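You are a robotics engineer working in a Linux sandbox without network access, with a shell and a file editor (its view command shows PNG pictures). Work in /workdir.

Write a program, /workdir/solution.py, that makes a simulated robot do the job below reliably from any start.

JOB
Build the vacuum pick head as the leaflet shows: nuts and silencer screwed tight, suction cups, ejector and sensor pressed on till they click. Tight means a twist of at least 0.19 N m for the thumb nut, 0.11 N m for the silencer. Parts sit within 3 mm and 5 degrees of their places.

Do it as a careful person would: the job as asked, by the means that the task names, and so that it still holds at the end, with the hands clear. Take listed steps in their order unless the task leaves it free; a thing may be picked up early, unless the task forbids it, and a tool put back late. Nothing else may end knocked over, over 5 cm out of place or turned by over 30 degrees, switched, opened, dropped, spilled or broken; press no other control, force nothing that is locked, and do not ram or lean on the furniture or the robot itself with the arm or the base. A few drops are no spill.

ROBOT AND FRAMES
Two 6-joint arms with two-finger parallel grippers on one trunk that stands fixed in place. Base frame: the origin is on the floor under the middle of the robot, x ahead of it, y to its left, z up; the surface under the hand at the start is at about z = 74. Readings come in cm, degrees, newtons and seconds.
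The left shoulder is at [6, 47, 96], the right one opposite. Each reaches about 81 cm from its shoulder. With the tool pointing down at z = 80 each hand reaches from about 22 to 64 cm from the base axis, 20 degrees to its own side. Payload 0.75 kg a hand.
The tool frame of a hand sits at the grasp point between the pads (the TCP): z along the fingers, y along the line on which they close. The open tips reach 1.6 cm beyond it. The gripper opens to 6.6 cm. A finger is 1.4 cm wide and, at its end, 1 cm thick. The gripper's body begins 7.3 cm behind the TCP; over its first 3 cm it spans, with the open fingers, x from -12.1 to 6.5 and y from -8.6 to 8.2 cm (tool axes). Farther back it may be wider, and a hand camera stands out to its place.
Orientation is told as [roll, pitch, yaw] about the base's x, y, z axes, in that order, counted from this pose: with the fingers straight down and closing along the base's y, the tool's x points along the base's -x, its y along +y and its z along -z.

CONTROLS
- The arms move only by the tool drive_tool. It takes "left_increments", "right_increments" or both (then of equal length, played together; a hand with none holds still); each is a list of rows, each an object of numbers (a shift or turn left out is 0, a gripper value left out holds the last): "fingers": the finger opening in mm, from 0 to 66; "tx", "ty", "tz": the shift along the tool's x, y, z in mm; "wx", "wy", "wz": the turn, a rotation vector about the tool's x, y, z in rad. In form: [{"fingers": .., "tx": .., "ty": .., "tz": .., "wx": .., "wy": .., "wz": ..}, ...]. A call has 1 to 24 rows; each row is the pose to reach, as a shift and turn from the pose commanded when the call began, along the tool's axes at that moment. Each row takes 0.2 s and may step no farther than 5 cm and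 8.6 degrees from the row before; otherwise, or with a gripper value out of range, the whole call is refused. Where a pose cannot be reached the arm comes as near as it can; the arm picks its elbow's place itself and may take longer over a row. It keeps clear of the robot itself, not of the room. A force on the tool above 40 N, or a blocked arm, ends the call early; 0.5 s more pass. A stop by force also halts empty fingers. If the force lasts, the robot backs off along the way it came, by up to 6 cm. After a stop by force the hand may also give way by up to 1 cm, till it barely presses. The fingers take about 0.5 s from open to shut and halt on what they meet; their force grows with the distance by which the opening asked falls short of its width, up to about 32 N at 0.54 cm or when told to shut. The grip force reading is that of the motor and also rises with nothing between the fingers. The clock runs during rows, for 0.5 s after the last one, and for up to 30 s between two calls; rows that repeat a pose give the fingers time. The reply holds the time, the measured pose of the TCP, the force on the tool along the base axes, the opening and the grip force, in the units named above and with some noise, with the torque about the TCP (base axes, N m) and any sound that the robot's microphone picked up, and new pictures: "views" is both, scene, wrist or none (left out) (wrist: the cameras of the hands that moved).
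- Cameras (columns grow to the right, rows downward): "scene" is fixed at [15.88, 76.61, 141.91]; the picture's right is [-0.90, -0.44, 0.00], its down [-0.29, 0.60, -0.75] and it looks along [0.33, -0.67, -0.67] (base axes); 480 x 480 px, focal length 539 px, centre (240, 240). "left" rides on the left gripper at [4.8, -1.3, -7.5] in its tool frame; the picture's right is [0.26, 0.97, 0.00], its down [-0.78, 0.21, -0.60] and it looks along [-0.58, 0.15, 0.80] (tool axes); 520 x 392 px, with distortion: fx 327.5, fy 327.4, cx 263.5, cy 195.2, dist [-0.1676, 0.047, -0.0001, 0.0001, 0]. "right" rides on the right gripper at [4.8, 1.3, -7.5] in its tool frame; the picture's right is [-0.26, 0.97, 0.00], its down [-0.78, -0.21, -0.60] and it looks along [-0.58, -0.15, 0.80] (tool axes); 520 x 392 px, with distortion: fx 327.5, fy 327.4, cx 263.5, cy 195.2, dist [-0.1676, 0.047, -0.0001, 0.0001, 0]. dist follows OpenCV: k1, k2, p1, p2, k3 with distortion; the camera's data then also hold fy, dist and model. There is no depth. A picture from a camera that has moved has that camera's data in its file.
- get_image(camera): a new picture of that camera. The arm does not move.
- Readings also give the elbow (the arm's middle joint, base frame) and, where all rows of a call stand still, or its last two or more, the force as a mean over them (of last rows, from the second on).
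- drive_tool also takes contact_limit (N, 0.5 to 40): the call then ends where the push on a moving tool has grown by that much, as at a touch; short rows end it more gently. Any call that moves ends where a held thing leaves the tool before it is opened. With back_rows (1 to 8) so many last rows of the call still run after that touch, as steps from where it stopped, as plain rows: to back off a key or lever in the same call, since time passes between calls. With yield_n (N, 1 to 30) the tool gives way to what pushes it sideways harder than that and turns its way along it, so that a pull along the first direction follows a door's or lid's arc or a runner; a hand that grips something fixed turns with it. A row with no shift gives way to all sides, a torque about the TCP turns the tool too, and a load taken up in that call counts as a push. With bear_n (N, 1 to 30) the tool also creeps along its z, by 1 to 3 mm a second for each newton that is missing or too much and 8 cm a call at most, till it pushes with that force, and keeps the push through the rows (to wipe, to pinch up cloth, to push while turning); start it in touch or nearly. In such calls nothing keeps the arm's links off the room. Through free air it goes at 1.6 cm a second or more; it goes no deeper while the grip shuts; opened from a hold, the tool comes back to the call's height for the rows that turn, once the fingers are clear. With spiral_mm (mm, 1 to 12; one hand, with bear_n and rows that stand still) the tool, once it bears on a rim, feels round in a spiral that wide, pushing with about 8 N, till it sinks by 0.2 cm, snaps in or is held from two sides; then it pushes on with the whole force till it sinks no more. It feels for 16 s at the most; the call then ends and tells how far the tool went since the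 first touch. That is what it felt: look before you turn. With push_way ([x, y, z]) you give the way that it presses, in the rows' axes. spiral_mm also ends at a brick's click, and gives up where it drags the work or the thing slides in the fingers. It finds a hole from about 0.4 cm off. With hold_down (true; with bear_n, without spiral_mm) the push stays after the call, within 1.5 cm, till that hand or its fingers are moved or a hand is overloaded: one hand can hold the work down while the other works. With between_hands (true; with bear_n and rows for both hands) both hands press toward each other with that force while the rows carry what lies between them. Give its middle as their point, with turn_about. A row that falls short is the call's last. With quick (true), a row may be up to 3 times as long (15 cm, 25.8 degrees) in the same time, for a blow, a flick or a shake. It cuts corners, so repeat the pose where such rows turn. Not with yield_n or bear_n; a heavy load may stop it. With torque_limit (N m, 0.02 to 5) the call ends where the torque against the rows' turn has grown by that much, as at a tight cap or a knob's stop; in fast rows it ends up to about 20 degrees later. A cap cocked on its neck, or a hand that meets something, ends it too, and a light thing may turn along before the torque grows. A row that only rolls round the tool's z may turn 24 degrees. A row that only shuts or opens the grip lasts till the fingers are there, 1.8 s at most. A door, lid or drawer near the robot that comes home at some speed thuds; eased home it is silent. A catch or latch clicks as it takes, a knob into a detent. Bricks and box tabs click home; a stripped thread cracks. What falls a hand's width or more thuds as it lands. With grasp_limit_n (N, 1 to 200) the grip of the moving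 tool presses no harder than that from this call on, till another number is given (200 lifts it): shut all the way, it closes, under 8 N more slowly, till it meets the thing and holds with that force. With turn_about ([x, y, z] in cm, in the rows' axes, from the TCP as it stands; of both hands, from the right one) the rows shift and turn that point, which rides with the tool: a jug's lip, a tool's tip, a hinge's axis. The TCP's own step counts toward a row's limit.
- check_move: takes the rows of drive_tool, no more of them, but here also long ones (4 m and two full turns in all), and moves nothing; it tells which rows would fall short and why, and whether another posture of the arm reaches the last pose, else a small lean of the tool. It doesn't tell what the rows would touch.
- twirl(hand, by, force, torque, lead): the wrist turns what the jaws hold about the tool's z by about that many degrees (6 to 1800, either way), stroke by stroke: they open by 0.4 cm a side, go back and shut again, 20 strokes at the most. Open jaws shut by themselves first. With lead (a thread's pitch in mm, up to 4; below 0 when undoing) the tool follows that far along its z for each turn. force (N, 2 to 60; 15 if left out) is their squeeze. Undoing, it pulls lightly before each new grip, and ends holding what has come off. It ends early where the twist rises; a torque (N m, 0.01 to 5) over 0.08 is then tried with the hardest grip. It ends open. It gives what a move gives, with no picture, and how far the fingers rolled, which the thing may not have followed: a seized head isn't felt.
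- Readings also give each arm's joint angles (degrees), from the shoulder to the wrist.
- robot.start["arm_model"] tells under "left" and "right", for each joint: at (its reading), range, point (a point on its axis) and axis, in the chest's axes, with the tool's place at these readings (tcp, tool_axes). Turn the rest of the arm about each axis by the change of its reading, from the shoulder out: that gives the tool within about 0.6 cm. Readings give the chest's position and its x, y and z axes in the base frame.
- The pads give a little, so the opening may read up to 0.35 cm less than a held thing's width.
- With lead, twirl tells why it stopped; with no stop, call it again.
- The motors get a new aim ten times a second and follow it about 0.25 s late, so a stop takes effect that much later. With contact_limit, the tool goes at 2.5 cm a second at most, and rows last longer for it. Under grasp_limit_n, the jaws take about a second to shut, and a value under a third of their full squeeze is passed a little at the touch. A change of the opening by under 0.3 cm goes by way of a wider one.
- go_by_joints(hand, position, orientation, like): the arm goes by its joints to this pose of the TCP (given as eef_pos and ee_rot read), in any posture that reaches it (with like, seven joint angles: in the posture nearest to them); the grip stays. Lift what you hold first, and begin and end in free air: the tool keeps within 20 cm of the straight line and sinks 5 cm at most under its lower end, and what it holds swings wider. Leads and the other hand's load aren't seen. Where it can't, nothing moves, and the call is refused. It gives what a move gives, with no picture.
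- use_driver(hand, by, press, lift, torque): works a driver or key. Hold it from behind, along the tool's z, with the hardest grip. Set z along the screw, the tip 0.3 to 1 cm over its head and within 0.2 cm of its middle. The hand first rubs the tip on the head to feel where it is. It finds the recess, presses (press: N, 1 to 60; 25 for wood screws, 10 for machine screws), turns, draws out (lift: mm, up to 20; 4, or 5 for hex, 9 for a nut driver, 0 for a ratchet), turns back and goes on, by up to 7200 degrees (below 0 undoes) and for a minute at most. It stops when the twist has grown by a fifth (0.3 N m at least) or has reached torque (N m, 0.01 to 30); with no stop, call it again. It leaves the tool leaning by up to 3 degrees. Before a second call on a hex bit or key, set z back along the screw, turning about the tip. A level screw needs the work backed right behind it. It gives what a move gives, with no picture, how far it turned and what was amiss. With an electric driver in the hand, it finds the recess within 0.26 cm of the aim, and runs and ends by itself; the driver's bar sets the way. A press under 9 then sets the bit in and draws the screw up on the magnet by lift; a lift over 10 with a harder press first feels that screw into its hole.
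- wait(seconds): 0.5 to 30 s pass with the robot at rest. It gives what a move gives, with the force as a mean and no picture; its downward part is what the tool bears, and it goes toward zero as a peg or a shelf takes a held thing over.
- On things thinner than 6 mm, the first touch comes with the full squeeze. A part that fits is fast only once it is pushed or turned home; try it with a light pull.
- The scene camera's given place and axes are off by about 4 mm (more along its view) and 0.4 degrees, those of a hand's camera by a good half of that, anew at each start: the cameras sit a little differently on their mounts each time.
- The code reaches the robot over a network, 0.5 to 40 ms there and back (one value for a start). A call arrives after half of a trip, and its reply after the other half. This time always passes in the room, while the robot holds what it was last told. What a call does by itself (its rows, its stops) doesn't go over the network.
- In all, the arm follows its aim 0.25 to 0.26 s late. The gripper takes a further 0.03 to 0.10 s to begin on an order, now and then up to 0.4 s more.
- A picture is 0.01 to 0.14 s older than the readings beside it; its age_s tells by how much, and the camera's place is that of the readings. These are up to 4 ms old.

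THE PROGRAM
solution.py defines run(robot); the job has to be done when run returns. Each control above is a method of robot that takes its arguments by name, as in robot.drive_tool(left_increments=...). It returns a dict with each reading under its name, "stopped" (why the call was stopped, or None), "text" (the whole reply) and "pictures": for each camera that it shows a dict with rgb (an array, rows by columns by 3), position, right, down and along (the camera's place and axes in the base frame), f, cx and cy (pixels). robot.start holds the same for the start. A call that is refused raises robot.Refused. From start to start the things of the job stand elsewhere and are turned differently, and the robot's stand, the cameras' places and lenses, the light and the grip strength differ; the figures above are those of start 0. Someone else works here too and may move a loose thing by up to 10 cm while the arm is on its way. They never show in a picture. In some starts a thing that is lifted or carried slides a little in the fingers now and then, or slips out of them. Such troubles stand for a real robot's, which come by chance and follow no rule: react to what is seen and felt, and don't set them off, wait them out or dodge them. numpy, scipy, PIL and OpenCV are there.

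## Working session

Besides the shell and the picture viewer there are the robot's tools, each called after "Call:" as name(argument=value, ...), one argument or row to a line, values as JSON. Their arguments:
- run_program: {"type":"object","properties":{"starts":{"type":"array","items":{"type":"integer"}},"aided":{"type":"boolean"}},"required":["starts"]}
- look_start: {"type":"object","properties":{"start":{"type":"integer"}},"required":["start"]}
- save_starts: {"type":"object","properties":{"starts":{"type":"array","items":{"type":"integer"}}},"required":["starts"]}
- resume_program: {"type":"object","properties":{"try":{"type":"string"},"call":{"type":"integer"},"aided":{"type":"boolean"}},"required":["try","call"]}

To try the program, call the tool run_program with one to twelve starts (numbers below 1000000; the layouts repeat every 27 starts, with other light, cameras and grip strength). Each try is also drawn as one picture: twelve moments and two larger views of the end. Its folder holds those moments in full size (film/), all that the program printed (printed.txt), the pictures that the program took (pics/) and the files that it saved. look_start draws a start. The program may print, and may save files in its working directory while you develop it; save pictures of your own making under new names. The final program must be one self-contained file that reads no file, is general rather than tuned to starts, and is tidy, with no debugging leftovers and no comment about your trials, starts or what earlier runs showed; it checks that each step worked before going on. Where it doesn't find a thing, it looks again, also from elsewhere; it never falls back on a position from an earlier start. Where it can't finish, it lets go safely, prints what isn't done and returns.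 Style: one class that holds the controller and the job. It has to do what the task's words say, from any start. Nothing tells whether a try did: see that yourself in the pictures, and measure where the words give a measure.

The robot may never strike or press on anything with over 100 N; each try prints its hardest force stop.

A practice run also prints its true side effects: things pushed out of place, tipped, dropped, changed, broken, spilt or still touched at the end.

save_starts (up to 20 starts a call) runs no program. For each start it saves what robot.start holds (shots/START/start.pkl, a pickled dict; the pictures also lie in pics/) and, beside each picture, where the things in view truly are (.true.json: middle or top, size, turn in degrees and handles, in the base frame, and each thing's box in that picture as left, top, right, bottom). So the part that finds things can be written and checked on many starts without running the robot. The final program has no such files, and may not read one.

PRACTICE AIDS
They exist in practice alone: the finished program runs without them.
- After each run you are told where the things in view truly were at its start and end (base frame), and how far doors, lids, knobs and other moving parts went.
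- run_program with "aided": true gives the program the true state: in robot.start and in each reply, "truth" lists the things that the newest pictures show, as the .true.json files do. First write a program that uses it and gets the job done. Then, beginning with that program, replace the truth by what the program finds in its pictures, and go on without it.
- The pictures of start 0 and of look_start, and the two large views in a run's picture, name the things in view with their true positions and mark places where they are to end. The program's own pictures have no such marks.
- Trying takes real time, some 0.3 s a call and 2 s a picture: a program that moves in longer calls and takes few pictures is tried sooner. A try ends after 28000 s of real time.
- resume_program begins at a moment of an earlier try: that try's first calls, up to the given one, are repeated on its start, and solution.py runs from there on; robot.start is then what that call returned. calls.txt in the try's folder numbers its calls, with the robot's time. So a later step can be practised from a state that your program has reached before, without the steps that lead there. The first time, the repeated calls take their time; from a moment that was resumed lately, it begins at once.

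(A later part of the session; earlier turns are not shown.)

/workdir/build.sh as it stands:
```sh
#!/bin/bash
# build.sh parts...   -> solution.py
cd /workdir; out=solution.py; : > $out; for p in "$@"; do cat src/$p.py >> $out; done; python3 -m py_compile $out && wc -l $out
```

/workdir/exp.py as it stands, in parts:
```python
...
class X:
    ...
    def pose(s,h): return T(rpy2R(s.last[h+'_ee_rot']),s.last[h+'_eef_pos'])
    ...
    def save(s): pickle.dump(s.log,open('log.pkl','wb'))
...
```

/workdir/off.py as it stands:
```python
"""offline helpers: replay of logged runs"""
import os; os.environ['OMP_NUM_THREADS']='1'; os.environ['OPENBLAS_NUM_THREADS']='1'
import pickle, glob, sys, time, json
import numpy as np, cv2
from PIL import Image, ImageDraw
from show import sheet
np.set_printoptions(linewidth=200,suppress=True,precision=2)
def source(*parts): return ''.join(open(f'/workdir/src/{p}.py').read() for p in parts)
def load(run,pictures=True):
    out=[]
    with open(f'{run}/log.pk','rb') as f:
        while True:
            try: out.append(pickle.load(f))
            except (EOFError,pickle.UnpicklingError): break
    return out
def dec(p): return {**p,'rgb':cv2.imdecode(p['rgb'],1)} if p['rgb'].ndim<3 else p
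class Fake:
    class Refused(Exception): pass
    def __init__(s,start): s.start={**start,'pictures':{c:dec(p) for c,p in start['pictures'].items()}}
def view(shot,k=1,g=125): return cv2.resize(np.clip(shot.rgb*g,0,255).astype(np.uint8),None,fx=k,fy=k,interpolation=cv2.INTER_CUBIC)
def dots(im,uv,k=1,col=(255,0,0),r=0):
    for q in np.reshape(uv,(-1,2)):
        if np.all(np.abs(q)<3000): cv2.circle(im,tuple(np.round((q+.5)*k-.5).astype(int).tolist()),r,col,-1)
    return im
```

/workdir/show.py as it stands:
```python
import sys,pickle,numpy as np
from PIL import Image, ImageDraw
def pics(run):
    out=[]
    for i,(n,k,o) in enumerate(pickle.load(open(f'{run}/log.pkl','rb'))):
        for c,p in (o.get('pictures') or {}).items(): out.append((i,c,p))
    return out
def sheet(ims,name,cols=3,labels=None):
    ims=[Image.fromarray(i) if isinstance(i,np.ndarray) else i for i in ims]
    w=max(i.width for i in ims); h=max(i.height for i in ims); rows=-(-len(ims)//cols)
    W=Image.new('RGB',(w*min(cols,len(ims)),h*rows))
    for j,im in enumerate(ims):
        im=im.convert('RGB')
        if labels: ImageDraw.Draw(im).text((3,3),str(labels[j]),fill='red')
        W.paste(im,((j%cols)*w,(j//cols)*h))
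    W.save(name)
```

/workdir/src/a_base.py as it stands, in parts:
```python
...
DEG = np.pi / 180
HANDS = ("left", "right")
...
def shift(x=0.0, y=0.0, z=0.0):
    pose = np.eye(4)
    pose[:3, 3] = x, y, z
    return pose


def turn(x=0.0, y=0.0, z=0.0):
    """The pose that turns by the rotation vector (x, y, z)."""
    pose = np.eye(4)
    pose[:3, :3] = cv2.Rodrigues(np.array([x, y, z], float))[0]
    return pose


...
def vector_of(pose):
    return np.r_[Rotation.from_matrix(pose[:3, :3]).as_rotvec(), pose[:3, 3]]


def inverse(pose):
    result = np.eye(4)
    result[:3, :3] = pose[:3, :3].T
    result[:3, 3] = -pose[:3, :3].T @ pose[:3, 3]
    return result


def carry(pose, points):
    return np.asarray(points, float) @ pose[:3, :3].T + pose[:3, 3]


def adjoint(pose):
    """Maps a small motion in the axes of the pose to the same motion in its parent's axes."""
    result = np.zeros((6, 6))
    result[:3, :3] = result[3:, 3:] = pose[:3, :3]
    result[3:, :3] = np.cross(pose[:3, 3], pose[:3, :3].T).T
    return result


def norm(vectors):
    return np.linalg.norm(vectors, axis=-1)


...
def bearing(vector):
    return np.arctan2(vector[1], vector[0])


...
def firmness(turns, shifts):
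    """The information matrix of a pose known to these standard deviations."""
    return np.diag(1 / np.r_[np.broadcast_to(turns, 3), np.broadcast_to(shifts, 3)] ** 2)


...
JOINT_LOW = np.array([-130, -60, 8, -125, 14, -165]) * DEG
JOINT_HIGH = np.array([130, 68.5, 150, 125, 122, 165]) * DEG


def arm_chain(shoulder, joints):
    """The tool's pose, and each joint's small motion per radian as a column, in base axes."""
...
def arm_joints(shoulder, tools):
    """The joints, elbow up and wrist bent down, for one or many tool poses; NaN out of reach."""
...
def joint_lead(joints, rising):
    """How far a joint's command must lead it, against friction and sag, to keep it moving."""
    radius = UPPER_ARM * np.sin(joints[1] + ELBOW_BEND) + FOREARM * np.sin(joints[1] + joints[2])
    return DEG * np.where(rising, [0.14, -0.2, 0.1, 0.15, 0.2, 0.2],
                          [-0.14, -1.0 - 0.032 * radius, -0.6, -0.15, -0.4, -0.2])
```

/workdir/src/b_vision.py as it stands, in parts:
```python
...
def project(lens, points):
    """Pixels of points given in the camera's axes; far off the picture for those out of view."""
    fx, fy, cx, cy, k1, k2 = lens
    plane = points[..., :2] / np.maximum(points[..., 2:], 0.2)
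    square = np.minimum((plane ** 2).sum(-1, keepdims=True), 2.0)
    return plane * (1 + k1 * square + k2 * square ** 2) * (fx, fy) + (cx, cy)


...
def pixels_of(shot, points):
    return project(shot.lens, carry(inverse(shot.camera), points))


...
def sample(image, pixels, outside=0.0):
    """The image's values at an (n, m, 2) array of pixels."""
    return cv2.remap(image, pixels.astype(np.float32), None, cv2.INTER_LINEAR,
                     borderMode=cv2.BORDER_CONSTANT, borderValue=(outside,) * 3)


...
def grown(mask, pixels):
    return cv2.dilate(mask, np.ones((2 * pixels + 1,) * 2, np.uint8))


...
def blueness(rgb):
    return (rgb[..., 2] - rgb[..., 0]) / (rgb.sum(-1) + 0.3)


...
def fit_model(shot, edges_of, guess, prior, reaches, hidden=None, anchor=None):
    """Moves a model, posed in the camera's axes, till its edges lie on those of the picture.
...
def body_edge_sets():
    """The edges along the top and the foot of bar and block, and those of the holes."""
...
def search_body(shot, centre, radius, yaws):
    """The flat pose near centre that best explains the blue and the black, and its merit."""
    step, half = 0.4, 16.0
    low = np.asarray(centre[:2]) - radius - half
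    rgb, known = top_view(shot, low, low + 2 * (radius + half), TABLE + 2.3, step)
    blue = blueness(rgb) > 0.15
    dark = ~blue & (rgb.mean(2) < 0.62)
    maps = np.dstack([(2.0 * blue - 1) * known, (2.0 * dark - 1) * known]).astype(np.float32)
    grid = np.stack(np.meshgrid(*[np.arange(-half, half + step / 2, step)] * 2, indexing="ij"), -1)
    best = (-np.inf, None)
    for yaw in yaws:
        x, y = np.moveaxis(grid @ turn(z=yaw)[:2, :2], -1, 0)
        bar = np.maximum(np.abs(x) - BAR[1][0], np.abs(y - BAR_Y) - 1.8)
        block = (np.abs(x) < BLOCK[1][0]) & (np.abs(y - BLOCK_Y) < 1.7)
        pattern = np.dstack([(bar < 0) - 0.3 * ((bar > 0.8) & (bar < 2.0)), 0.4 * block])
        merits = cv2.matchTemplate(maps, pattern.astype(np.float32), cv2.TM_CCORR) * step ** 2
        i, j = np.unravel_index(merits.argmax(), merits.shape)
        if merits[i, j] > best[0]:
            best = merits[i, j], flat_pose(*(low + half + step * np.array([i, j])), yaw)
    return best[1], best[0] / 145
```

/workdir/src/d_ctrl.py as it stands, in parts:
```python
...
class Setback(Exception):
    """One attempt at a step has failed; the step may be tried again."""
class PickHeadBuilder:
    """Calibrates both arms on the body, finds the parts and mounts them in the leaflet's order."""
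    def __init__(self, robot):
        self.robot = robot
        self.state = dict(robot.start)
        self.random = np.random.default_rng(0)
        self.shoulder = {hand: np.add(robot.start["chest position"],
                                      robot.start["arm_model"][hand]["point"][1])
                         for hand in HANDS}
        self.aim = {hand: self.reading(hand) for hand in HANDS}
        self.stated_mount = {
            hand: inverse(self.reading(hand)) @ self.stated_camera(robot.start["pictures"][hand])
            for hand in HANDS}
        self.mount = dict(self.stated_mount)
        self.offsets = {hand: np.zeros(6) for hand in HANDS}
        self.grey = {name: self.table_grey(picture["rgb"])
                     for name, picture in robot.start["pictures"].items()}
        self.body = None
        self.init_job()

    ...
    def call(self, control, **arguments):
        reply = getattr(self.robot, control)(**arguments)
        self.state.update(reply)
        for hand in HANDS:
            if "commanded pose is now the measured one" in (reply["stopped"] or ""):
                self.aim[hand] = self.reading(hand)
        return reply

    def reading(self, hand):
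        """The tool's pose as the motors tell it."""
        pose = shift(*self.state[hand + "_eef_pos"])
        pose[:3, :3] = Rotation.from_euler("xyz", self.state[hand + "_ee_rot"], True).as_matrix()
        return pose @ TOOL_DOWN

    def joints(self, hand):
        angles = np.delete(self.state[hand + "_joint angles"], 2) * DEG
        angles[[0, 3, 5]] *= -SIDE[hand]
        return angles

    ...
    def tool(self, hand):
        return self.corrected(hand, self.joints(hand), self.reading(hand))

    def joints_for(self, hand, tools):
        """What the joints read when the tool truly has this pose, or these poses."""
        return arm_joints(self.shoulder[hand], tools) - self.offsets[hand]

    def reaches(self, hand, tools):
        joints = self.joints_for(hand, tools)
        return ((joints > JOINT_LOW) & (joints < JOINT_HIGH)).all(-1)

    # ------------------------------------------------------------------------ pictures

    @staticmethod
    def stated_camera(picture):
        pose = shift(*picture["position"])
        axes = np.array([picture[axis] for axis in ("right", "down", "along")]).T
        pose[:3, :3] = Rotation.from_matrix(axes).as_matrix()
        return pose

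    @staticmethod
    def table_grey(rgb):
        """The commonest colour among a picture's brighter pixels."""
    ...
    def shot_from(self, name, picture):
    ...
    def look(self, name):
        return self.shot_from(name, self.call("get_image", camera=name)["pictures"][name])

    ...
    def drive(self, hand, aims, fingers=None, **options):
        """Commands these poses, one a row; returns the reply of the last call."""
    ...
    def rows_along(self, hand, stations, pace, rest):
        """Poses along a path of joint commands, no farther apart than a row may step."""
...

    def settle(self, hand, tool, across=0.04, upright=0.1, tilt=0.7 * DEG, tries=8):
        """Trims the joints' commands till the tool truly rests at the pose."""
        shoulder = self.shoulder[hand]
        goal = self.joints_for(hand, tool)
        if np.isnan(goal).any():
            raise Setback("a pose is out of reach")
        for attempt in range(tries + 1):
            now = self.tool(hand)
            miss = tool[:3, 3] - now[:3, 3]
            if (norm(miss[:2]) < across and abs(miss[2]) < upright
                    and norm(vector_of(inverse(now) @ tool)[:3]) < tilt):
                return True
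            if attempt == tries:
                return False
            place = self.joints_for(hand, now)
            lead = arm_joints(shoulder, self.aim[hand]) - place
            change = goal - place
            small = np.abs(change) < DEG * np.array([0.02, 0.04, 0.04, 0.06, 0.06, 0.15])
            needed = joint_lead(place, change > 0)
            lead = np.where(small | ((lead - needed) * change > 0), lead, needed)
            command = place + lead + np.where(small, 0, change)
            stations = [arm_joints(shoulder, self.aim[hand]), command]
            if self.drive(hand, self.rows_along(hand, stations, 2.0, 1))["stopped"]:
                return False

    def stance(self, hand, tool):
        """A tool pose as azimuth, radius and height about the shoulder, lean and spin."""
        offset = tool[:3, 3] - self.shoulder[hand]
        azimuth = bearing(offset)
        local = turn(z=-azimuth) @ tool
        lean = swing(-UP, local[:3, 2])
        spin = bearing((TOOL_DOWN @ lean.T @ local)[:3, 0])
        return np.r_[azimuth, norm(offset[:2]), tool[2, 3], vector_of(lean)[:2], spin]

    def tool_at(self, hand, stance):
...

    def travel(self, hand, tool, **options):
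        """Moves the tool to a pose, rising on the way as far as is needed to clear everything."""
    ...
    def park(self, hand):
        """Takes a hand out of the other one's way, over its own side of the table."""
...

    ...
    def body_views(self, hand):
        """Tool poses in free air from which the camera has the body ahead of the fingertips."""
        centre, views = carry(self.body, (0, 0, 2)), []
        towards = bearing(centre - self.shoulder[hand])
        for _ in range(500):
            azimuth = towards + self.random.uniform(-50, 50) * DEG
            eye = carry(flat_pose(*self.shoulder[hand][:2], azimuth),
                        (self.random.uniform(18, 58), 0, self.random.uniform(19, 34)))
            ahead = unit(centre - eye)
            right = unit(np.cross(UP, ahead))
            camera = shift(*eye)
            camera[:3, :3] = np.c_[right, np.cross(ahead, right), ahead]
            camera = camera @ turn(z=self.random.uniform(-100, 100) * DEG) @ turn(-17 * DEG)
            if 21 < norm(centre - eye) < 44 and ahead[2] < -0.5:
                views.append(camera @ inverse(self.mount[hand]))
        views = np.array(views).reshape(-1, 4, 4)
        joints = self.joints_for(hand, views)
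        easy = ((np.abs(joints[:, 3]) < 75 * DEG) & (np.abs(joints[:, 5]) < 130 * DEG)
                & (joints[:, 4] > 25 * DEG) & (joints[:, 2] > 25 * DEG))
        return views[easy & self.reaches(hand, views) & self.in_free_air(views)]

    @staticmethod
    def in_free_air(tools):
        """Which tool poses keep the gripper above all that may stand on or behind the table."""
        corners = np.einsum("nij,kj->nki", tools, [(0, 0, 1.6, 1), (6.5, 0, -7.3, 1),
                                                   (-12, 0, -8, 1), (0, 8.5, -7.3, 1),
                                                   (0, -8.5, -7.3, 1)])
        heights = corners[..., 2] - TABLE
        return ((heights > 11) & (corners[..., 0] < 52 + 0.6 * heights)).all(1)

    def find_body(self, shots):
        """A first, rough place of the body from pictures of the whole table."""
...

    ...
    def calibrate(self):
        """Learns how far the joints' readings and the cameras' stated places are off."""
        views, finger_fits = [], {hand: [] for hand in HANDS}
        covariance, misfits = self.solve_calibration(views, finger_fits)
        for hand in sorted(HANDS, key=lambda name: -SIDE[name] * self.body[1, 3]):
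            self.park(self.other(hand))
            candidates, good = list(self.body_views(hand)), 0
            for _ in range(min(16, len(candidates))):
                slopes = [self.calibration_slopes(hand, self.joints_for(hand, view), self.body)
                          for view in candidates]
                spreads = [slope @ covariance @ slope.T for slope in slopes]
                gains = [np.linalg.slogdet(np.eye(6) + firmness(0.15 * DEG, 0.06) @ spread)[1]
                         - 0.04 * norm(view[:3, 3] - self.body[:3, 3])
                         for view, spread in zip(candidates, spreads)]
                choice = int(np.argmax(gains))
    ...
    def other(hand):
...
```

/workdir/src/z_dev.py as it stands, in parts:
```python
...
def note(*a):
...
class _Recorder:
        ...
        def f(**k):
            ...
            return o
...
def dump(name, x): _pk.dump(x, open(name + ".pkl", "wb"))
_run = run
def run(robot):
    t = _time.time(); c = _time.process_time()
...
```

View /workdir/tmp/a.png

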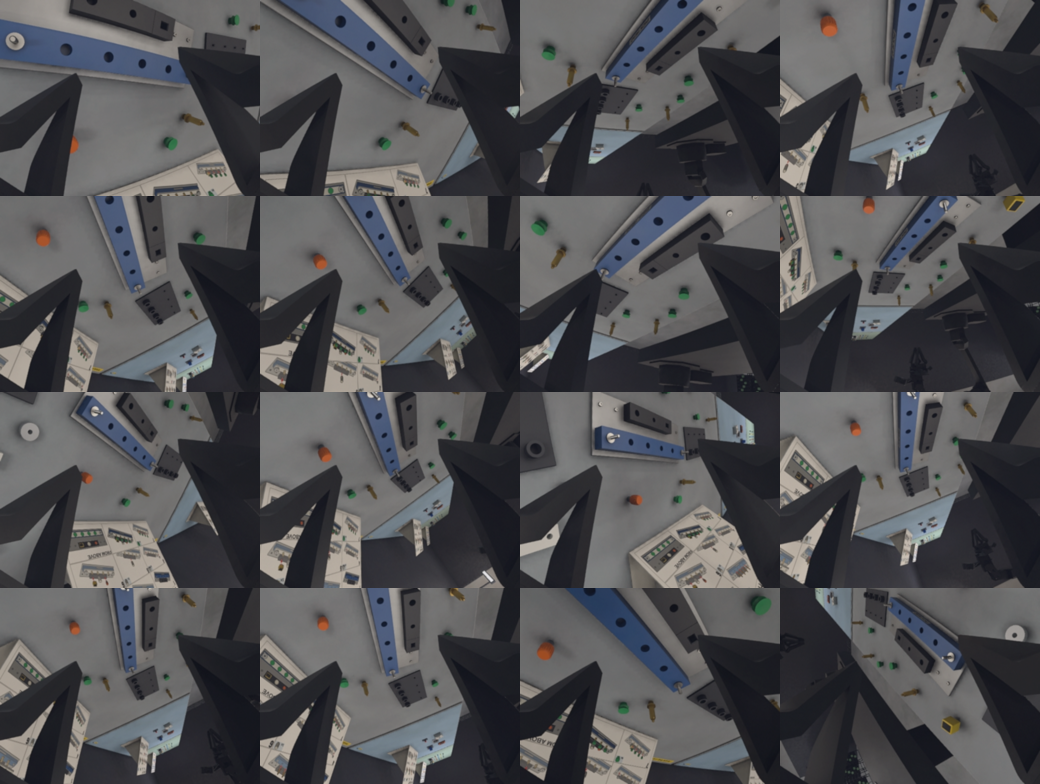

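Call:
run_program(
  starts=[0],
)

```text
start 0: the program ran to its end; ended at 95 s after 127 calls; force stops 0; side effects: none; picture: runs/008_start0/film.png
truly, at the start (base frame, cm): pick head body middle [42.7, 2.8, 76.4], turned 79.0 degrees; brass stem middle [36.3, 45.8, 76.6], turned 57.0 degrees; brass stem middle [26.5, 30.7, 76.6], turned -69.0 degrees; brass stem middle [56.9, 16.7, 76.6], turned -136.0 degrees; brass stem middle [29.0, -0.1, 76.6], turned -88.0 degrees; retaining strip middle [52.6, -34.7, 75.6], turned -99.0 degrees; thumb nut middle [49.7, -18.2, 74.7], turned -1.0 degrees; thumb nut middle [29.1, -34.9, 74.7], turned 150.0 degrees; silencer middle [70.4, -22.2, 76.2], turned -45.0 degrees; ejector cartridge middle [55.1, -5.9, 75.6], turned -42.0 degrees; vacuum sensor middle [30.4, -14.1, 75.6], turned 101.0 degrees; suction cup middle [61.2, 12.4, 74.9], turned 105.0 degrees; suction cup middle [26.7, 22.1, 74.9], turned 22.0 degrees; suction cup middle [30.6, 12.4, 74.9], turned 92.0 degrees; suction cup middle [36.3, 32.4, 74.9], turned 152.0 degrees; fitting stand middle [40.5, -27.0, 75.0], turned -90.0 degrees
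truly, at the end (base frame, cm): pick head body middle [42.7, 2.8, 76.4], turned 79.0 degrees; brass stem middle [36.3, 45.8, 76.6], turned 57.0 degrees; brass stem middle [26.5, 30.7, 76.6], turned -69.0 degrees; brass stem middle [56.9, 16.7, 76.6], turned -136.0 degrees; brass stem middle [29.0, -0.1, 76.6], turned -88.0 degrees; retaining strip middle [52.6, -34.7, 75.6], turned -99.0 degrees; thumb nut middle [49.7, -18.2, 74.7], turned -1.0 degrees; silencer middle [70.4, -22.2, 76.2], turned -45.0 degrees; ejector cartridge middle [55.1, -5.9, 75.6], turned -42.0 degrees; vacuum sensor middle [30.4, -14.1, 75.6], turned 101.0 degrees; suction cup middle [61.2, 12.4, 74.9], turned 105.0 degrees; suction cup middle [26.7, 22.1, 74.9], turned 22.0 degrees; suction cup middle [30.6, 12.4, 74.9], turned 92.0 degrees; suction cup middle [36.3, 32.4, 74.9], turned 152.0 degrees; stem stand middle [45.5, 32.0, 74.9], turned -90.0 degrees; pick head leaflet middle [77.9, 11.1, 87.3], turned -96.0 degrees
```

```bash
cd /workdir && cut -c1-200 runs/008_start0/notes.txt | sed 's/^\[[0-9]*\] *//' | tr -s ' '
```

```text
spin +.08deg
[-0. -0. -0. -0. -0. -0. -0. -0.1 -0.1 -0.1 -0.1 -0.1 -0.1 -0.1 -0.1 -0.1]
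[0.1 0.1 0.1 0.1 0.2 0.2 0.2 0.2 0.3 0.3 0.3 0.3 0.3 0.2 0.2 0.2]
[-0. -0. -0. -0. -0. -0. -0. 0.2 0.3 0.3 0.3 0.3 0.3 0.5 0.5 0.5]
[0.1 0.4 0.6 0.6 0.7 0.5 0.6 0.6 0.7 1. 1.1 1.2 1.2 0.8 0.9 1. ]
[ 0. 0.2 0.2 0.1 0.1 -0. -0.1 0.3 -0. 0.1 0.2 0.1 0.2 0.3 0.2 0.2]
[0.3 0.3 0.5 0.7 0.8 1.2 1.4 1.5 1.6 1.7 1.9 2. 2.2 2.8 3. 3.2]
y +.3mm
[0. 0. 0. 0. 0. 0. 0. 0. 0. 0. 0. 0. 0. 0. 0. 0. 0. 0. 0. 0.]
[0. 0.1 0.1 0.1 0.1 0.1 0.1 0.1 0.2 0.2 0.2 0.2 0.2 0.2 0.2 0.2 0.2 0.2 0.2 0.2]
[0.1 0.1 0.2 0.2 0.3 0.3 0.3 0.3 0.3 0.3 0.3 0.3 0.3 0.3 0.3 0.3 0.3 0.3 0.3 0.3]
[0. 0.1 0.1 0.1 0.4 0.4 0.5 0.5 0.6 0.5 0.5 0.5 0.4 0.5 0.4 0.6 0.7 0.6 0.6 0.6]
[-0.1 -0.1 -0.1 -0.1 0.9 1. 1. 1. 1.1 1.6 1.6 1.7 2.2 2.2 2.3 3. 3.5 4.1 4.1 4.2]
[0.2 0.3 0.4 0.5 0.7 0.8 1. 1.1 1.2 1.5 1.6 1.6 1.7 1.7 1.8 1.9 2. 2. 2.1 2.1]
y -.3mm
[0. 0. 0. 0. 0. 0. 0. 0. 0. 0. 0. 0. 0. 0. 0. 0. 0. 0. 0. 0.]
[0. 0. 0. 0. 0. 0. 0. 0. 0. 0.1 0.1 0.1 0.1 0.1 0.1 0.1 0.1 0.1 0.1 0.2]
[ 0. 0. 0. 0. 0. 0. 0. 0. 0. -0. 0.1 0.1 0.1 0.1 0.1 0.1 0.1 0.1 0.1 -0. ]
[0. 0.1 0.1 0.1 0.1 0.1 0.1 0.1 0.1 0.1 0.1 0.2 0.2 0.3 0.3 0.4 0.4 0.5 0.5 0.5]
[ 0. 0.1 0.1 0.1 0.2 0.2 0.2 0.1 0.1 0. -1.1 -1.2 -1.3 -1.5 -1.6 -2. -2.1 -2.3 -2.4 -3.7]
[0.1 0.2 0.2 0.3 0.3 0.4 0.4 0.4 0.4 0.4 0.6 0.7 0.8 0.9 1. 0.7 0.8 0.8 0.9 1.1]
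x +.3mm
[ 0. 0. 0. 0. 0. 0. 0. 0. 0. 0. 0. 0. 0. 0. 0. 0. 0. 0. 0. -0.]
[0. 0. 0. 0. 0. 0.1 0.1 0.1 0.2 0.2 0.4 0.4 0.4 0.4 0.5 0.5 0.8 0.8 0.9 0.9]
[ 0.1 0.1 0.1 0.1 0.1 0.1 0.1 0.1 0.1 0.1 0.1 0.1 0.1 0.1 0.1 0.1 0.1 0.1 0.1 -0. ]
[0. 0. 0.2 0.3 0.6 0.9 1. 1.2 1.5 1.6 3.2 3.3 3.3 3.4 3.5 3.7 5.3 5.4 6.3 6.5]
[-0.1 -0.1 -0.2 -0.3 -0.2 -0.4 -0.4 -0.3 -0.3 -0.3 -0.3 -0.4 -0.4 -0.4 -0.4 -0.4 -0.3 -0.4 -0.5 -0.5]
[0.1 0.1 0.3 0.4 0.5 0.8 0.9 1. 1.9 2. 3.9 3.9 3.9 4. 4. 4.1 6.1 6.1 7.1 7.2]
x -.3mm
[ 0. 0. 0. 0. 0. 0. 0. -0. -0. -0. -0. -0. -0. 0. 0. 0. 0. -0. -0. -0.]
[ 0. 0. 0. 0. 0. 0. 0. -0.1 -0.2 -0.3 -0.3 -0.4 -0.4 -0.5 -0.5 -0.5 -0.5 -0.6 -0.6 -0.7]
[0. 0. 0. 0. 0. 0. 0. 0. 0. 0. 0. 0. 0. 0. 0. 0. 0. 0. 0. 0.]
[ 0.1 0.1 0.1 0.1 0.1 0.1 -0.1 -0.3 -1.1 -1.3 -1.4 -2.3 -2.4 -2.7 -3.1 -3.2 -3.4 -3.9 -4. -4.1]
[ 0. 0. 0. 0. 0. 0.1 0.1 -0. 0.1 0.2 0.2 0.1 0.1 0.1 0.2 0.2 0.2 -0.1 -0.1 -0.1]
[ 0. 0. -0.1 -0.2 -0.3 -0.4 -0.6 -0.9 -1.6 -1.8 -2. -3.7 -3.9 -4.2 -4.6 -5.3 -5.4 -6.1 -6.2 -6.4]
z +.5mm
[0. 0.1 0.1 0.1 0.1 0.1 0.1 0.1 0.1 0.1 0.1 0.1 0.1 0.1 0.1 0.1 0.1 0.1 0.1 0.1]
[ 0. 0. -0.1 -0.1 -0.1 -0.2 -0.2 -0.3 -0.4 -0.4 -0.5 -0.5 -0.6 -0.6 -0.6 -0.6 -0.6 -0.6 -0.6 -0.6]
[ 0. -0. 0. 0. 0. 0. 0. 0. 0. 0. 0. 0. 0. 0. 0. 0. 0. 0. 0. 0.]
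[-0.3 -0.4 -0.6 -0.8 -0.9 -1.2 -1.3 -1.6 -1.9 -1.9 -2.3 -2.4 -2.7 -2.7 -2.9 -3. -3. -3.4 -3.4 -3.4]
[-0. -0. 0. 0. 0.1 0.2 0.2 0.2 0.2 0.2 0.3 0.2 0.2 0.2 0.1 0.1 0.1 -0.2 -0.2 -0.2]
[-0.2 -0.3 -0.5 -0.6 -0.6 -0.4 -0.4 -0.3 -0.2 -0.1 -0.1 0. 0.1 0.2 1.4 1.6 1.7 2.6 2.8 2.9]
rest
[0. 0. 0. 0. 0. 0. 0. 0.]
[0. 0. 0. 0. 0. 0. 0. 0.]
[0. 0. 0. 0. 0. 0. 0. 0.]
[ 0. 0. -0.1 -0.1 -0.1 -0.1 -0.1 -0.1]
[ 0. 0. -0. -0. -0. -0. -0. 0.3]
[0.1 0.2 0.3 0.5 0.6 0.7 0.8 1. ]
real 110 s, cpu 1 s
```

```bash
cd /workdir
python3 - <<'E'
s=open('src/a_base.py').read()
a=s.index("    return DEG * np.where(rising")
s=s[:a]+'''    return DEG * np.where(rising, [0.12, -0.1, 0.35, 0.12, 0.15, 0.15],
                          [-0.12, -0.1 - 0.048 * radius, -0.35, -0.12, -0.15, -0.15])
'''
open('src/a_base.py','w').write(s)
s=open('src/d_ctrl.py').read()
s=s.replace('''        self.aim = {hand: self.reading(hand) for hand in HANDS}
''','''        self.aim = {hand: self.first_aim(hand) for hand in HANDS}
''')
s=s.replace('''    def joints(self, hand):''','''    def first_aim(self, hand):
        """The pose commanded at the start: the one read, less the arm's sag."""
        joints = arm_joints(self.shoulder[hand], self.reading(hand))
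        return arm_chain(self.shoulder[hand], joints - (0, 0.72 * DEG, 0, 0, 0, 0))[0]

    def joints(self, hand):''')
a=s.index("    def settle("); z=s.index("    def stance(")
s=s[:a]+'''    def settle(self, hand, tool, across=0.06, upright=0.15, tries=7):
        """Trims the joints' commands till the tool truly rests at the pose.

        Once height and lean are right, only the joints with little friction are used.
        """
        shoulder = self.shoulder[hand]
        for attempt in range(tries + 1):
            now = self.tool(hand)
            miss = vector_of(shift(*-now[:3, 3]) @ tool @ inverse(now) @ shift(*now[:3, 3]))
            roughly = abs(miss[5]) < upright and norm(miss[:2]) < 1.1 * DEG
            if roughly and norm(miss[3:5]) < across and abs(miss[2]) < 4 * across * DEG + 0.3 * DEG:
                return True
            if attempt == tries:
                return False
            place = self.joints_for(hand, now)
            screws = adjoint(shift(*-now[:3, 3])) @ arm_chain(shoulder, place + self.offsets[hand])[1]
            free, rows = ([0, 4, 5], [2, 3, 4]) if roughly else (list(range(6)),) * 2
            change = np.zeros(6)
            change[free] = np.linalg.solve(screws[np.ix_(rows, free)], miss[rows])
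            if np.isnan(change).any() or np.abs(change).max() > 12 * DEG:
                raise Setback("the arm does not come to its pose")
            command = arm_joints(shoulder, self.aim[hand])
            slack = joint_lead(place, change > 0) - (command - place)
            change += 0.8 * slack * (slack * change > 0) * (np.abs(change) > SMALLEST_TRIM)
            rows = self.rows_along(hand, [command, command + change], 2.0, 0)
            if self.drive(hand, rows)["stopped"]:
                return False

'''+s[z:]
a=s.index("        views = np.array(views).reshape(-1, 4, 4)"); z=s.index("    @staticmethod\n    def in_free_air")
s=s[:a]+'''        views = np.array(views).reshape(-1, 4, 4)
        joints = self.joints_for(hand, views)
        easy = ((np.abs(joints[:, 3]) < 75 * DEG) & (np.abs(joints[:, 5]) < 130 * DEG)
                & (joints[:, 4] > 25 * DEG) & (joints[:, 2] > 25 * DEG))
        outline = carry(self.body, body_edge_sets()[0][0])
        return [view for view in views[easy & self.reaches(hand, views) & self.in_free_air(views)]
                if self.share_in_view(hand, view, outline) > 0.9]

    def share_in_view(self, hand, tool, points):
        """How many of the points the camera would see well, past the open fingers."""
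        pixels = project(self.lens[hand], carry(inverse(tool @ self.mount[hand]), points))
        return (sample(self.blind[hand], pixels[None], 1) == 0).mean()

'''+s[z:]
s=s.replace("for _ in range(500):","for _ in range(1500):").replace("if 21 < norm(centre - eye) < 44 and","if 24 < norm(centre - eye) < 46 and")
s=s.replace("camera = camera @ turn(z=self.random.uniform(-100, 100) * DEG) @ turn(-17 * DEG)","camera = (camera @ turn(z=self.random.uniform(-100, 100) * DEG)\n                      @ turn(self.random.uniform(-18, 5) * DEG))")
s=s.replace('''        self.body = None
''','''        self.lens, self.blind = {}, {}
        for hand in HANDS:
            shot = self.shot_from(hand, robot.start["pictures"][hand])
            self.lens[hand], self.blind[hand] = shot.lens, grown(shot.hidden, 6)
            cv2.rectangle(self.blind[hand], (0, 0), shot.hidden.shape[::-1], 1, 30)
        self.body = None
''')
s=s.replace("list(self.body_views(hand)), 0","self.body_views(hand), 0")
open('src/d_ctrl.py','w').write(s)
s=open('src/a_base.py').read()
s=s.replace("JOINT_HIGH = np.array([130, 68.5, 150, 125, 122, 165]) * DEG\n","JOINT_HIGH = np.array([130, 68.5, 150, 125, 122, 165]) * DEG\nSMALLEST_TRIM = np.array([0.025, 0.08, 0.08, 0.08, 0.08, 0.2]) * DEG\n")
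open('src/a_base.py','w').write(s)
s=open('src/z_dev.py').read()
s=s.replace("_run = run\n",'''def checkpoint(b, name):
    d = {k: v for k, v in b.__dict__.items() if k != "robot"}
    _pk.dump(_plain(d), open(f"ck_{name}.pkl", "wb")); note("CHECKPOINT", name, "call", len(_LOG) - 1 + _BASE[0])
def _plain(x):
    if hasattr(x, "__dataclass_fields__"): return {"__cls": type(x).__name__, **{k: _plain(v) for k, v in x.__dict__.items()}}
    if type(x) is dict: return {k: _plain(v) for k, v in x.items()}
    if type(x) in (list, tuple): return type(x)(_plain(v) for v in x)
    return x
def _rich(x):
    if type(x) is dict:
        d = {k: _rich(v) for k, v in x.items() if k != "__cls"}
        if "__cls" in x:
            o = object.__new__(globals()[x["__cls"]]); o.__dict__.update(d); return o
        return d
    if type(x) in (list, tuple): return type(x)(_rich(v) for v in x)
    return x
_BASE = [0]
def restore(robot, path):
    b = object.__new__(PickHeadBuilder); b.__dict__.update(_rich(_pk.load(open(path, "rb")))); b.robot = robot
    return b
_run = run
''')
open('src/z_dev.py','w').write(s)
E
cat > src/x_cal.py <<'E'

    def init_job(self): pass
    def way_is_clear(self, hand, tools): return tools[:, 2, 3].min() > 84

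def run(robot):
    b = PickHeadBuilder(robot)
    shots = [b.shot_from(n, p) for n, p in robot.start["pictures"].items()]
    for h in HANDS: b.park(h)
    shots.append(b.look("scene"))
    b.body = b.find_body(shots); note("body", b.body[:2, 3], bearing(b.body[:3, 0]) / DEG, b.grey)
    ok = b.calibrate(); views, ff, mis, cov = b.dbg; del b.dbg
    note("ok", ok, "body", b.body[:2, 3], bearing(b.body[:3, 0]) / DEG, [(t["centre"], t["yaw"]) for t in robot.start["truth"] if "body" in t["name"]])
    note("mis", mis, [f.count for s, f, w in views])
    sd = np.sqrt(np.diag(cov))
    for i, h in enumerate(HANDS):
        v = vector_of(inverse(b.stated_mount[h]) @ b.mount[h]); note(h, len(ff[h]), b.offsets[h] / DEG, v[:3] / DEG, v[3:])
    for h in HANDS: b.park(h)
    checkpoint(b, "cal")
    T = robot.start["truth"]; done = set()
    for t in sorted(T, key=lambda t: t["centre"][0]):
        if t["name"] in done or t["size"][0] > 5: continue
        c = np.array(t["centre"]); h = "left" if c[1] > 0 else "right"; az = bearing(c - b.shoulder[h]); r = norm((c - b.shoulder[h])[:2])
        if r < 30 or r > 66: continue
        done.add(t["name"]); b.park(b.other(h))
        for dr, z, tilt in ((-6, 81.5, 30), (-3.5, 81.5, 10), (4, 84, -8)):
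            p = b.tool_at(h, (az, r + dr, z, 0, -tilt * DEG, 0))
            if not b.reaches(h, p): continue
            b.travel(h, p, fingers=6.6); n0 = len(_LOG); e0 = p[:3, 3] - b.tool(h)[:3, 3]; ok = b.settle(h, p); note("settle", h, e0, ok, len(_LOG) - n0, p[:3, 3] - b.tool(h)[:3, 3])
            b.look(h); note("PIC", t["name"], c)
E
./build.sh a_base b_vision d_ctrl x_cal z_dev
```

```text
892 solution.py
```

Call:
run_program(
  starts=[0,2],
  aided=true,
)

```text
start 0: the program ran to its end; ended at 168 s after 112 calls; force stops 0; side effects: none; picture: runs/009_start0/film.png
truly, at the start (base frame, cm): pick head body middle [42.7, 2.8, 76.4], turned 79.0 degrees; brass stem middle [36.3, 45.8, 76.6], turned 57.0 degrees; brass stem middle [26.5, 30.7, 76.6], turned -69.0 degrees; brass stem middle [56.9, 16.7, 76.6], turned -136.0 degrees; brass stem middle [29.0, -0.1, 76.6], turned -88.0 degrees; retaining strip middle [52.6, -34.7, 75.6], turned -99.0 degrees; thumb nut middle [49.7, -18.2, 74.7], turned -1.0 degrees; thumb nut middle [29.1, -34.9, 74.7], turned 150.0 degrees; silencer middle [70.4, -22.2, 76.2], turned -45.0 degrees; ejector cartridge middle [55.1, -5.9, 75.6], turned -42.0 degrees; vacuum sensor middle [30.4, -14.1, 75.6], turned 101.0 degrees; suction cup middle [61.2, 12.4, 74.9], turned 105.0 degrees; suction cup middle [26.7, 22.1, 74.9], turned 22.0 degrees; suction cup middle [30.6, 12.4, 74.9], turned 92.0 degrees; suction cup middle [36.3, 32.4, 74.9], turned 152.0 degrees; fitting stand middle [40.5, -27.0, 75.0], turned -90.0 degrees
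truly, at the end (base frame, cm): pick head body middle [42.7, 2.8, 76.4], turned 79.0 degrees; brass stem middle [36.3, 45.8, 76.6], turned 57.0 degrees; brass stem middle [26.5, 30.7, 76.6], turned -69.0 degrees; brass stem middle [56.9, 16.7, 76.6], turned -136.0 degrees; brass stem middle [29.0, -0.1, 76.6], turned -88.0 degrees; retaining strip middle [52.6, -34.7, 75.6], turned -99.0 degrees; silencer middle [70.4, -22.2, 76.2], turned -45.0 degrees; ejector cartridge middle [55.1, -5.9, 75.6], turned -42.0 degrees; suction cup middle [61.2, 12.4, 74.9], turned 105.0 degrees; suction cup middle [26.7, 22.1, 74.9], turned 22.0 degrees; suction cup middle [30.6, 12.4, 74.9], turned 92.0 degrees; suction cup middle [36.3, 32.4, 74.9], turned 152.0 degrees; fitting stand middle [40.5, -27.0, 75.0], turned -90.0 degrees; strip rest middle [52.6, -34.7, 74.6], turned -99.0 degrees; pick head leaflet middle [77.9, 11.1, 87.3], turned -96.0 degrees; stem stand middle [45.5, 32.0, 74.9], turned -90.0 degrees

start 2: the program ran to its end; ended at 196 s after 128 calls; force stops 0; side effects: none; picture: runs/009_start2/film.png
truly, at the start (base frame, cm): pick head body middle [53.0, -2.2, 76.4], turned -9.0 degrees; brass stem middle [65.9, 24.4, 76.6], turned -149.0 degrees; brass stem middle [48.2, 48.5, 76.6], turned 15.0 degrees; brass stem middle [48.1, 10.2, 76.6], turned 0.0 degrees; brass stem middle [51.8, 15.3, 76.6], turned 55.0 degrees; retaining strip middle [59.3, -29.1, 75.6], turned -86.0 degrees; thumb nut middle [66.7, -25.0, 74.7], turned -60.0 degrees; thumb nut middle [44.1, -34.6, 74.7], turned 117.0 degrees; silencer middle [46.2, -18.2, 76.8], turned 143.0 degrees; ejector cartridge middle [34.1, 9.5, 75.6], turned 125.0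 degrees; vacuum sensor middle [32.2, -24.8, 75.6], turned 104.0 degrees; suction cup middle [40.2, 42.2, 74.9], turned 1.0 degrees; suction cup middle [71.3, 24.5, 74.9], turned -163.0 degrees; suction cup middle [43.3, 10.1, 74.9], turned -149.0 degrees; suction cup middle [31.9, 32.3, 74.9], turned -69.0 degrees; fitting stand middle [47.2, -21.7, 75.0], turned -100.0 degrees
truly, at the end (base frame, cm): pick head body middle [53.0, -2.2, 76.4], turned -9.0 degrees; brass stem middle [65.9, 24.4, 76.6], turned -149.0 degrees; brass stem middle [48.2, 48.5, 76.6], turned 15.0 degrees; brass stem middle [48.1, 10.2, 76.6], turned 0.0 degrees; brass stem middle [51.8, 15.3, 76.6], turned 55.0 degrees; retaining strip middle [59.3, -29.1, 75.6], turned -86.0 degrees; thumb nut middle [66.7, -25.0, 74.7], turned -60.0 degrees; thumb nut middle [44.1, -34.6, 74.7], turned 117.0 degrees; silencer middle [46.2, -18.2, 76.8], turned 143.0 degrees; vacuum sensor middle [32.2, -24.8, 75.6], turned 104.0 degrees; suction cup middle [40.2, 42.2, 74.9], turned 1.0 degrees; suction cup middle [71.3, 24.5, 74.9], turned -163.0 degrees; suction cup middle [43.3, 10.1, 74.9], turned -149.0 degrees; suction cup middle [31.9, 32.3, 74.9], turned -69.0 degrees; stem stand middle [50.5, 32.0, 74.9], turned -90.0 degrees; fitting stand middle [47.2, -21.7, 75.0], turned -100.0 degrees
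```

```bash
cd /workdir && for s in 0 2; do cut -c1-230 runs/009_start$s/notes.txt | grep -v PIC | tr -s ' '; done; grep PIC runs/009_start*/notes.txt | cut -c15- | tr -s ' ' | awk '{printf "%s; ", $0}' | sed 's/notes.txt://g; s/PIC //g'
```

```text
[3] body [42.6 3.2] 78.0 {'scene': array([113.71, 117.18, 119.07]), 'right': array([139.08, 141.24, 139.96]), 'left': array([129.27, 126.37, 122.86])}
[57] ok False body [43.11 2.87] 78.91538928337029 [([42.7, 2.8, 76.4], 79.0)]
[57] mis [1.3 1.06 1.7 0.94 1.4 0.74 2.27 1.14 1.58 1.5 ] [407, 433, 405, 445, 439, 420, 370, 394, 410, 416]
[57] left 9 [-0.11 0.25 -0.47 0.39 -0.7 2.15] [-0.39 0.08 -0.02] [-0.11 0.19 -0.18]
[57] right 16 [ 0.54 0.02 -0.13 -1.42 -1.22 3.03] [-0.27 0.08 0.17] [ 0.13 0.11 -0.17]
[58] CHECKPOINT cal call 58
[61] settle left [-0.04 0.07 -0.2 ] True 2 [ 0.01 -0.02 0.08]
[64] settle left [-0.02 0.18 0.04] True 1 [-0.04 0.03 0.09]
[74] settle right [-0.19 0.36 -0.21] False 7 [-0.04 -0.08 -0.22]
[79] settle right [ 0.26 -0.03 0.17] True 3 [ 0.03 0. -0.01]
[83] settle right [-0.16 -0.1 -0.19] True 2 [ 0.02 -0.01 0.05]
[92] settle right [ 0.21 -0.1 -0.21] False 7 [-0.07 -0.04 -0.18]
[94] settle right [-0.02 0.03 -0.15] True 0 [-0.02 0.03 -0.15]
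[101] settle right [0.03 0.2 0.12] True 5 [-0.05 0.02 -0.09]
[106] settle right [ 0.17 -0.09 -0.09] True 3 [0.05 0.01 0.12]
[111] settle right [ 0.05 0.04 -0.11] True 3 [-0.02 -0.02 0.1 ]
[112] real 206 s, cpu 21 s
[3] body [52.2 -2.4] -12.00000000000003 {'scene': array([118.97, 135.46, 145.39]), 'right': array([125.13, 130.12, 132.44]), 'left': array([121.23, 120.99, 121. ])}
[50] ok True body [53.53 -2.45] -9.458850734852586 [([53.0, -2.2, 76.4], -9.0)]
[50] mis [0.9 1.77 1.19 1.54 1.25 1.17 1.07 1.55 1.8 1.95 1.82 1.82 1.73 1.61] [368, 382, 418, 390, 446, 305, 366, 392, 379, 415, 390, 407, 409, 327]
[50] left 7 [-0.13 -0.41 0.74 -0.21 -2.92 -0.17] [-0.38 0.21 0.19] [0.13 0.08 0.33]
[50] right 12 [ 0.44 0.12 -0.3 -1.95 -0.71 -0.44] [ 0.02 -0.05 -0.07] [-0.26 0.04 0.13]
[51] CHECKPOINT cal call 51
[58] settle right [-0.15 0.06 -0.3 ] True 6 [-0.03 0.05 0.04]
[67] settle right [-0.21 -0.06 -0.04] False 7 [ 0.09 -0.07 0.19]
[71] settle left [ 0.12 -0.09 -0.02] True 1 [-0.04 0.01 0.05]
[76] settle left [ 0.02 0.13 -0.02] True 3 [-0.01 -0.02 0.13]
[79] settle left [ 0.06 0.16 -0.27] True 1 [0.05 0.02 0.11]
[82] settle left [ 0.07 -0.29 0.06] True 1 [-0.04 0.03 0.13]
[88] settle right [-0. -0.12 -0.11] True 3 [0.03 0.05 0.09]
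[92] settle right [ 0.07 -0.12 0.01] True 2 [-0.02 -0.03 0.08]
[101] settle right [ 0.15 -0.12 0.09] False 7 [ 0.05 0.11 -0.04]
[108] settle right [0.01 0.03 0.23] True 5 [-0.01 -0.02 -0.09]
[118] settle left [ 0.29 0.2 -0.18] False 7 [ 0.1 -0.02 -0.09]
[127] settle left [-0.06 0.03 -0.13] False 7 [-0.17 0.15 -0.25]
[128] real 223 s, cpu 17 s
0/[62] suction cup [26.7 22.1 74.9]; 0/[65] suction cup [26.7 22.1 74.9]; 0/[75] brass stem [29. -0.1 76.6]; 0/[80] brass stem [29. -0.1 76.6]; 0/[84] vacuum sensor [ 30.4 -14.1 75.6]; 0/[93] vacuum sensor [ 30.4 -14.1 75.6]; 0/[95] thumb nut [ 49.7 -18.2 74.7]; 0/[102] thumb nut [ 49.7 -18.2 74.7]; 0/[107] ejector cartridge [55.1 -5.9 75.6]; 0/[112] ejector cartridge [55.1 -5.9 75.6]; 2/[59] vacuum sensor [ 32.2 -24.8 75.6]; 2/[68] vacuum sensor [ 32.2 -24.8 75.6]; 2/[72] ejector cartridge [34.1 9.5 75.6]; 2/[77] ejector cartridge [34.1 9.5 75.6]; 2/[80] suction cup [40.2 42.2 74.9]; 2/[83] suction cup [40.2 42.2 74.9]; 2/[89] thumb nut [ 44.1 -34.6 74.7]; 2/[93] thumb nut [ 44.1 -34.6 74.7]; 2/[102] silencer [ 46.2 -18.2 76.8]; 2/[109] silencer [ 46.2 -18.2 76.8]; 2/[119] brass stem [48.1 10.2 76.6]; 2/[128] brass stem [48.1 10.2 76.6]; 
```

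```bash
cd /workdir && cat >> off.py <<'E'
def replay(G,run,ck='cal'):
    """builder with the checkpoint's calibration, and the run's log"""
    L=load(run); B=G['PickHeadBuilder']; B.init_job=getattr(B,'init_job',lambda s:None)
    b=B(Fake(L[0][2])); d=pickle.load(open(f'{run}/ck_{ck}.pkl','rb'))
    for k in ('offsets','mount','body','grey'): setattr(b,k,d[k])
    return b,L
def shot_at(b,L,i):
    for n,k,o in L[:i+1]: b.state.update(o)
    c=L[i][1].get('camera') or list(L[i][2]['pictures'])[0]
    return b.shot_from(c,dec(L[i][2]['pictures'][c]))
def grid(ims,cols,path='/workdir/tmp/a.png'):
    w=max(i.shape[1] for i in ims); h=max(i.shape[0] for i in ims); R=(len(ims)+cols-1)//cols
    W=np.zeros((R*h,cols*w,3),np.uint8)
    for i,im in enumerate(ims): W[i//cols*h:i//cols*h+im.shape[0],i%cols*w:i%cols*w+im.shape[1]]=im
    Image.fromarray(W).save(path)
def crop(shot,uv,half,k,g=125):
    M=np.array([[k,0,k*(half-uv[0])+(k-1)/2],[0,k,k*(half-uv[1])+(k-1)/2]],float)
    im=cv2.warpAffine(np.clip(shot.rgb*g,0,255).astype(np.uint8),M,(int(2*half*k),)*2,flags=cv2.INTER_CUBIC)
    return im,(lambda p:np.asarray(p)@M[:,:2].T+M[:,2])
E
cat > t3.py <<'E'
from off import *
exec(source('a_base','b_vision','d_ctrl'))
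b,L=replay(globals(),'runs/009_start0')
for i,(n,k,o) in enumerate(L[:58]):
    if n=='get_image' and k['camera']!='scene':
        s=shot_at(b,L,i)
        rough,m=search_body(s,b.body[:3,3],12,78.7*DEG+np.arange(-12,13,3)*DEG)
        c=lambda p: sample(s.rgb,pixels_of(s,carry(b.body,p))[None,None])[0,0]
        f=fit_model(s,body_edges,inverse(s.camera)@b.body,firmness(10*DEG,5.),(5,3,2,2))
        print(i,s.hand,round(m,2),rough[:2,3],c((0,-2.8,2.6)),round(float(blueness(c((0,-2.8,2.6)))),2),c((2.7,3.3,2.45)),c((0,-8,0)),f.count,round(f.share,2))
E
python3 t3.py
```

```text
5 left 0.11 [43.11  2.87] [0.83 0.95 1.2 ] 0.11 [0.48 0.47 0.5 ] [0.98 0.99 1.  ] 374 0.99
7 left 0.39 [43.51  4.47] [0.46 0.63 0.92] 0.2 [0.48 0.47 0.5 ] [0.95 0.95 0.97] 373 0.97
9 left 0.89 [43.11  2.87] [0.46 0.69 1.05] 0.23 [0.51 0.49 0.53] [1.07 1.07 1.08] 407 0.98
12 left 0.73 [43.11  3.27] [0.56 0.73 1.04] 0.18 [0.41 0.41 0.45] [1.01 1.02 1.02] 434 0.96
15 left 0.89 [42.31  2.87] [0.44 0.69 1.06] 0.25 [0.39 0.39 0.45] [0.47 0.69 1.05] 405 0.91
17 left 0.47 [43.51  4.47] [0.69 0.85 1.16] 0.16 [0.63 0.63 0.65] [1.06 1.06 1.07] 445 0.97
19 left 0.93 [42.71  2.87] [0.42 0.68 1.03] 0.25 [0.39 0.4  0.45] [0.98 1.03 1.13] 440 0.96
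22 left 0.91 [43.11  2.87] [0.4  0.62 0.96] 0.24 [0.44 0.44 0.48] [0.99 1.   1.  ] 420 0.99
24 left 0.77 [42.31  2.87] [0.41 0.63 0.96] 0.24 [0.36 0.35 0.4 ] [0.43 0.61 0.91] 370 0.98
27 right 0.04 [43.51  2.87] [0.6  0.72 0.96] 0.14 [0.5  0.48 0.5 ] [0.91 0.91 0.91] 434 0.98
29 right 0.05 [43.51  2.87] [0.58 0.69 0.92] 0.14 [0.47 0.46 0.47] [0.85 0.85 0.84] 435 0.97
31 right -0.02 [43.51  2.47] [0.64 0.77 1.01] 0.14 [0.52 0.5  0.52] [0.94 0.93 0.93] 453 0.99
33 right 0.26 [43.11  2.47] [0.59 0.72 0.98] 0.15 [0.5  0.49 0.51] [0.96 0.96 0.95] 399 0.97
35 right 0.05 [43.11  2.07] [0.58 0.71 0.95] 0.14 [0.48 0.47 0.49] [0.89 0.89 0.89] 450 0.98
37 right -0.02 [54.71 14.07] [0.76 0.88 1.13] 0.12 [0.61 0.59 0.61] [1.07 1.07 1.07] 438 0.98
39 right 0.38 [43.11  2.47] [0.53 0.67 0.93] 0.16 [0.48 0.46 0.49] [0.91 0.9  0.9 ] 448 0.98
41 right 0.41 [43.11  2.87] [0.6  0.75 1.02] 0.16 [0.55 0.53 0.54] [0.97 0.96 0.96] 395 0.99
43 right 0.93 [42.31  2.87] [0.46 0.67 0.99] 0.22 [0.37 0.37 0.41] [0.49 0.67 0.97] 407 0.9
45 right 0.92 [42.31  3.27] [0.38 0.58 0.88] 0.23 [0.34 0.33 0.38] [0.4  0.58 0.86] 416 0.92
47 right 0.27 [43.11  2.47] [0.56 0.7  0.96] 0.16 [0.52 0.51 0.52] [0.93 0.93 0.92] 427 0.95
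49 right -0.14 [43.11  2.07] [0.61 0.74 1.  ] 0.14 [0.51 0.49 0.51] [0.92 0.91 0.9 ] 451 0.99
51 right -0.01 [54.71 -9.13] [0.63 0.75 1.  ] 0.14 [0.55 0.52 0.54] [0.94 0.94 0.94] 393 0.87
53 right -0.19 [43.51  0.87] [0.67 0.8  1.06] 0.14 [0.55 0.53 0.54] [0.96 0.96 0.96] 439 0.99
55 right 0.0 [54.71 -9.13] [0.64 0.77 1.01] 0.14 [0.6  0.57 0.58] [0.95 0.95 0.95] 422 0.92
57 right -0.07 [43.11  1.67] [0.58 0.7  0.94] 0.14 [0.49 0.47 0.49] [0.87 0.86 0.86] 447 0.98
```

```bash
cd /workdir && python3 - <<'E'
s=open('src/b_vision.py').read()
s=s.replace('''    blue = blueness(rgb) > 0.15
    dark = ~blue & (rgb.mean(2) < 0.62)
''','''    tint, light = blueness(rgb), rgb.mean(2)
    blue = tint - np.median(np.append(tint[known & (light > 0.7)], 0)) > 0.075
    dark = ~blue & (light < 0.7)
''')
open('src/b_vision.py','w').write(s)
E
cat > t3.py <<'E'
from off import *
exec(source('a_base','b_vision','d_ctrl'))
ims=[]
for run,items in (('runs/009_start2',[(119,48.1,10.2,76.6),(128,48.1,10.2,76.6),(80,40.2,42.2,74.9),(83,40.2,42.2,74.9),(89,44.1,-34.6,74.7),(93,44.1,-34.6,74.7),(102,46.2,-18.2,76.8),(109,46.2,-18.2,76.8),(72,34.1,9.5,75.6),(77,34.1,9.5,75.6),(59,32.2,-24.8,75.6),(68,32.2,-24.8,75.6)]),):
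    b,L=replay(globals(),run)
    for i,*c in items:
        s=shot_at(b,L,i); c=np.add(c,(.4,-.1,0)); d=norm(c-s.camera[:3,3]); half=int(3.2*327/d)
        im,f=crop(s,pixels_of(s,c),half,160/half); ims.append(im); print(i,round(d,1),round(np.arcsin((s.camera[2,3]-c[2])/d)/DEG),end='; ')
grid(ims,4)
E
python3 t3.py
```

```text
119 16.8 33; 128 15.0 50; 80 16.2 53; 83 16.9 86; 89 16.5 53; 93 17.3 85; 102 15.0 49; 109 15.4 85; 72 15.6 52; 77 16.3 85; 59 15.8 52; 68 16.3 85; 
```

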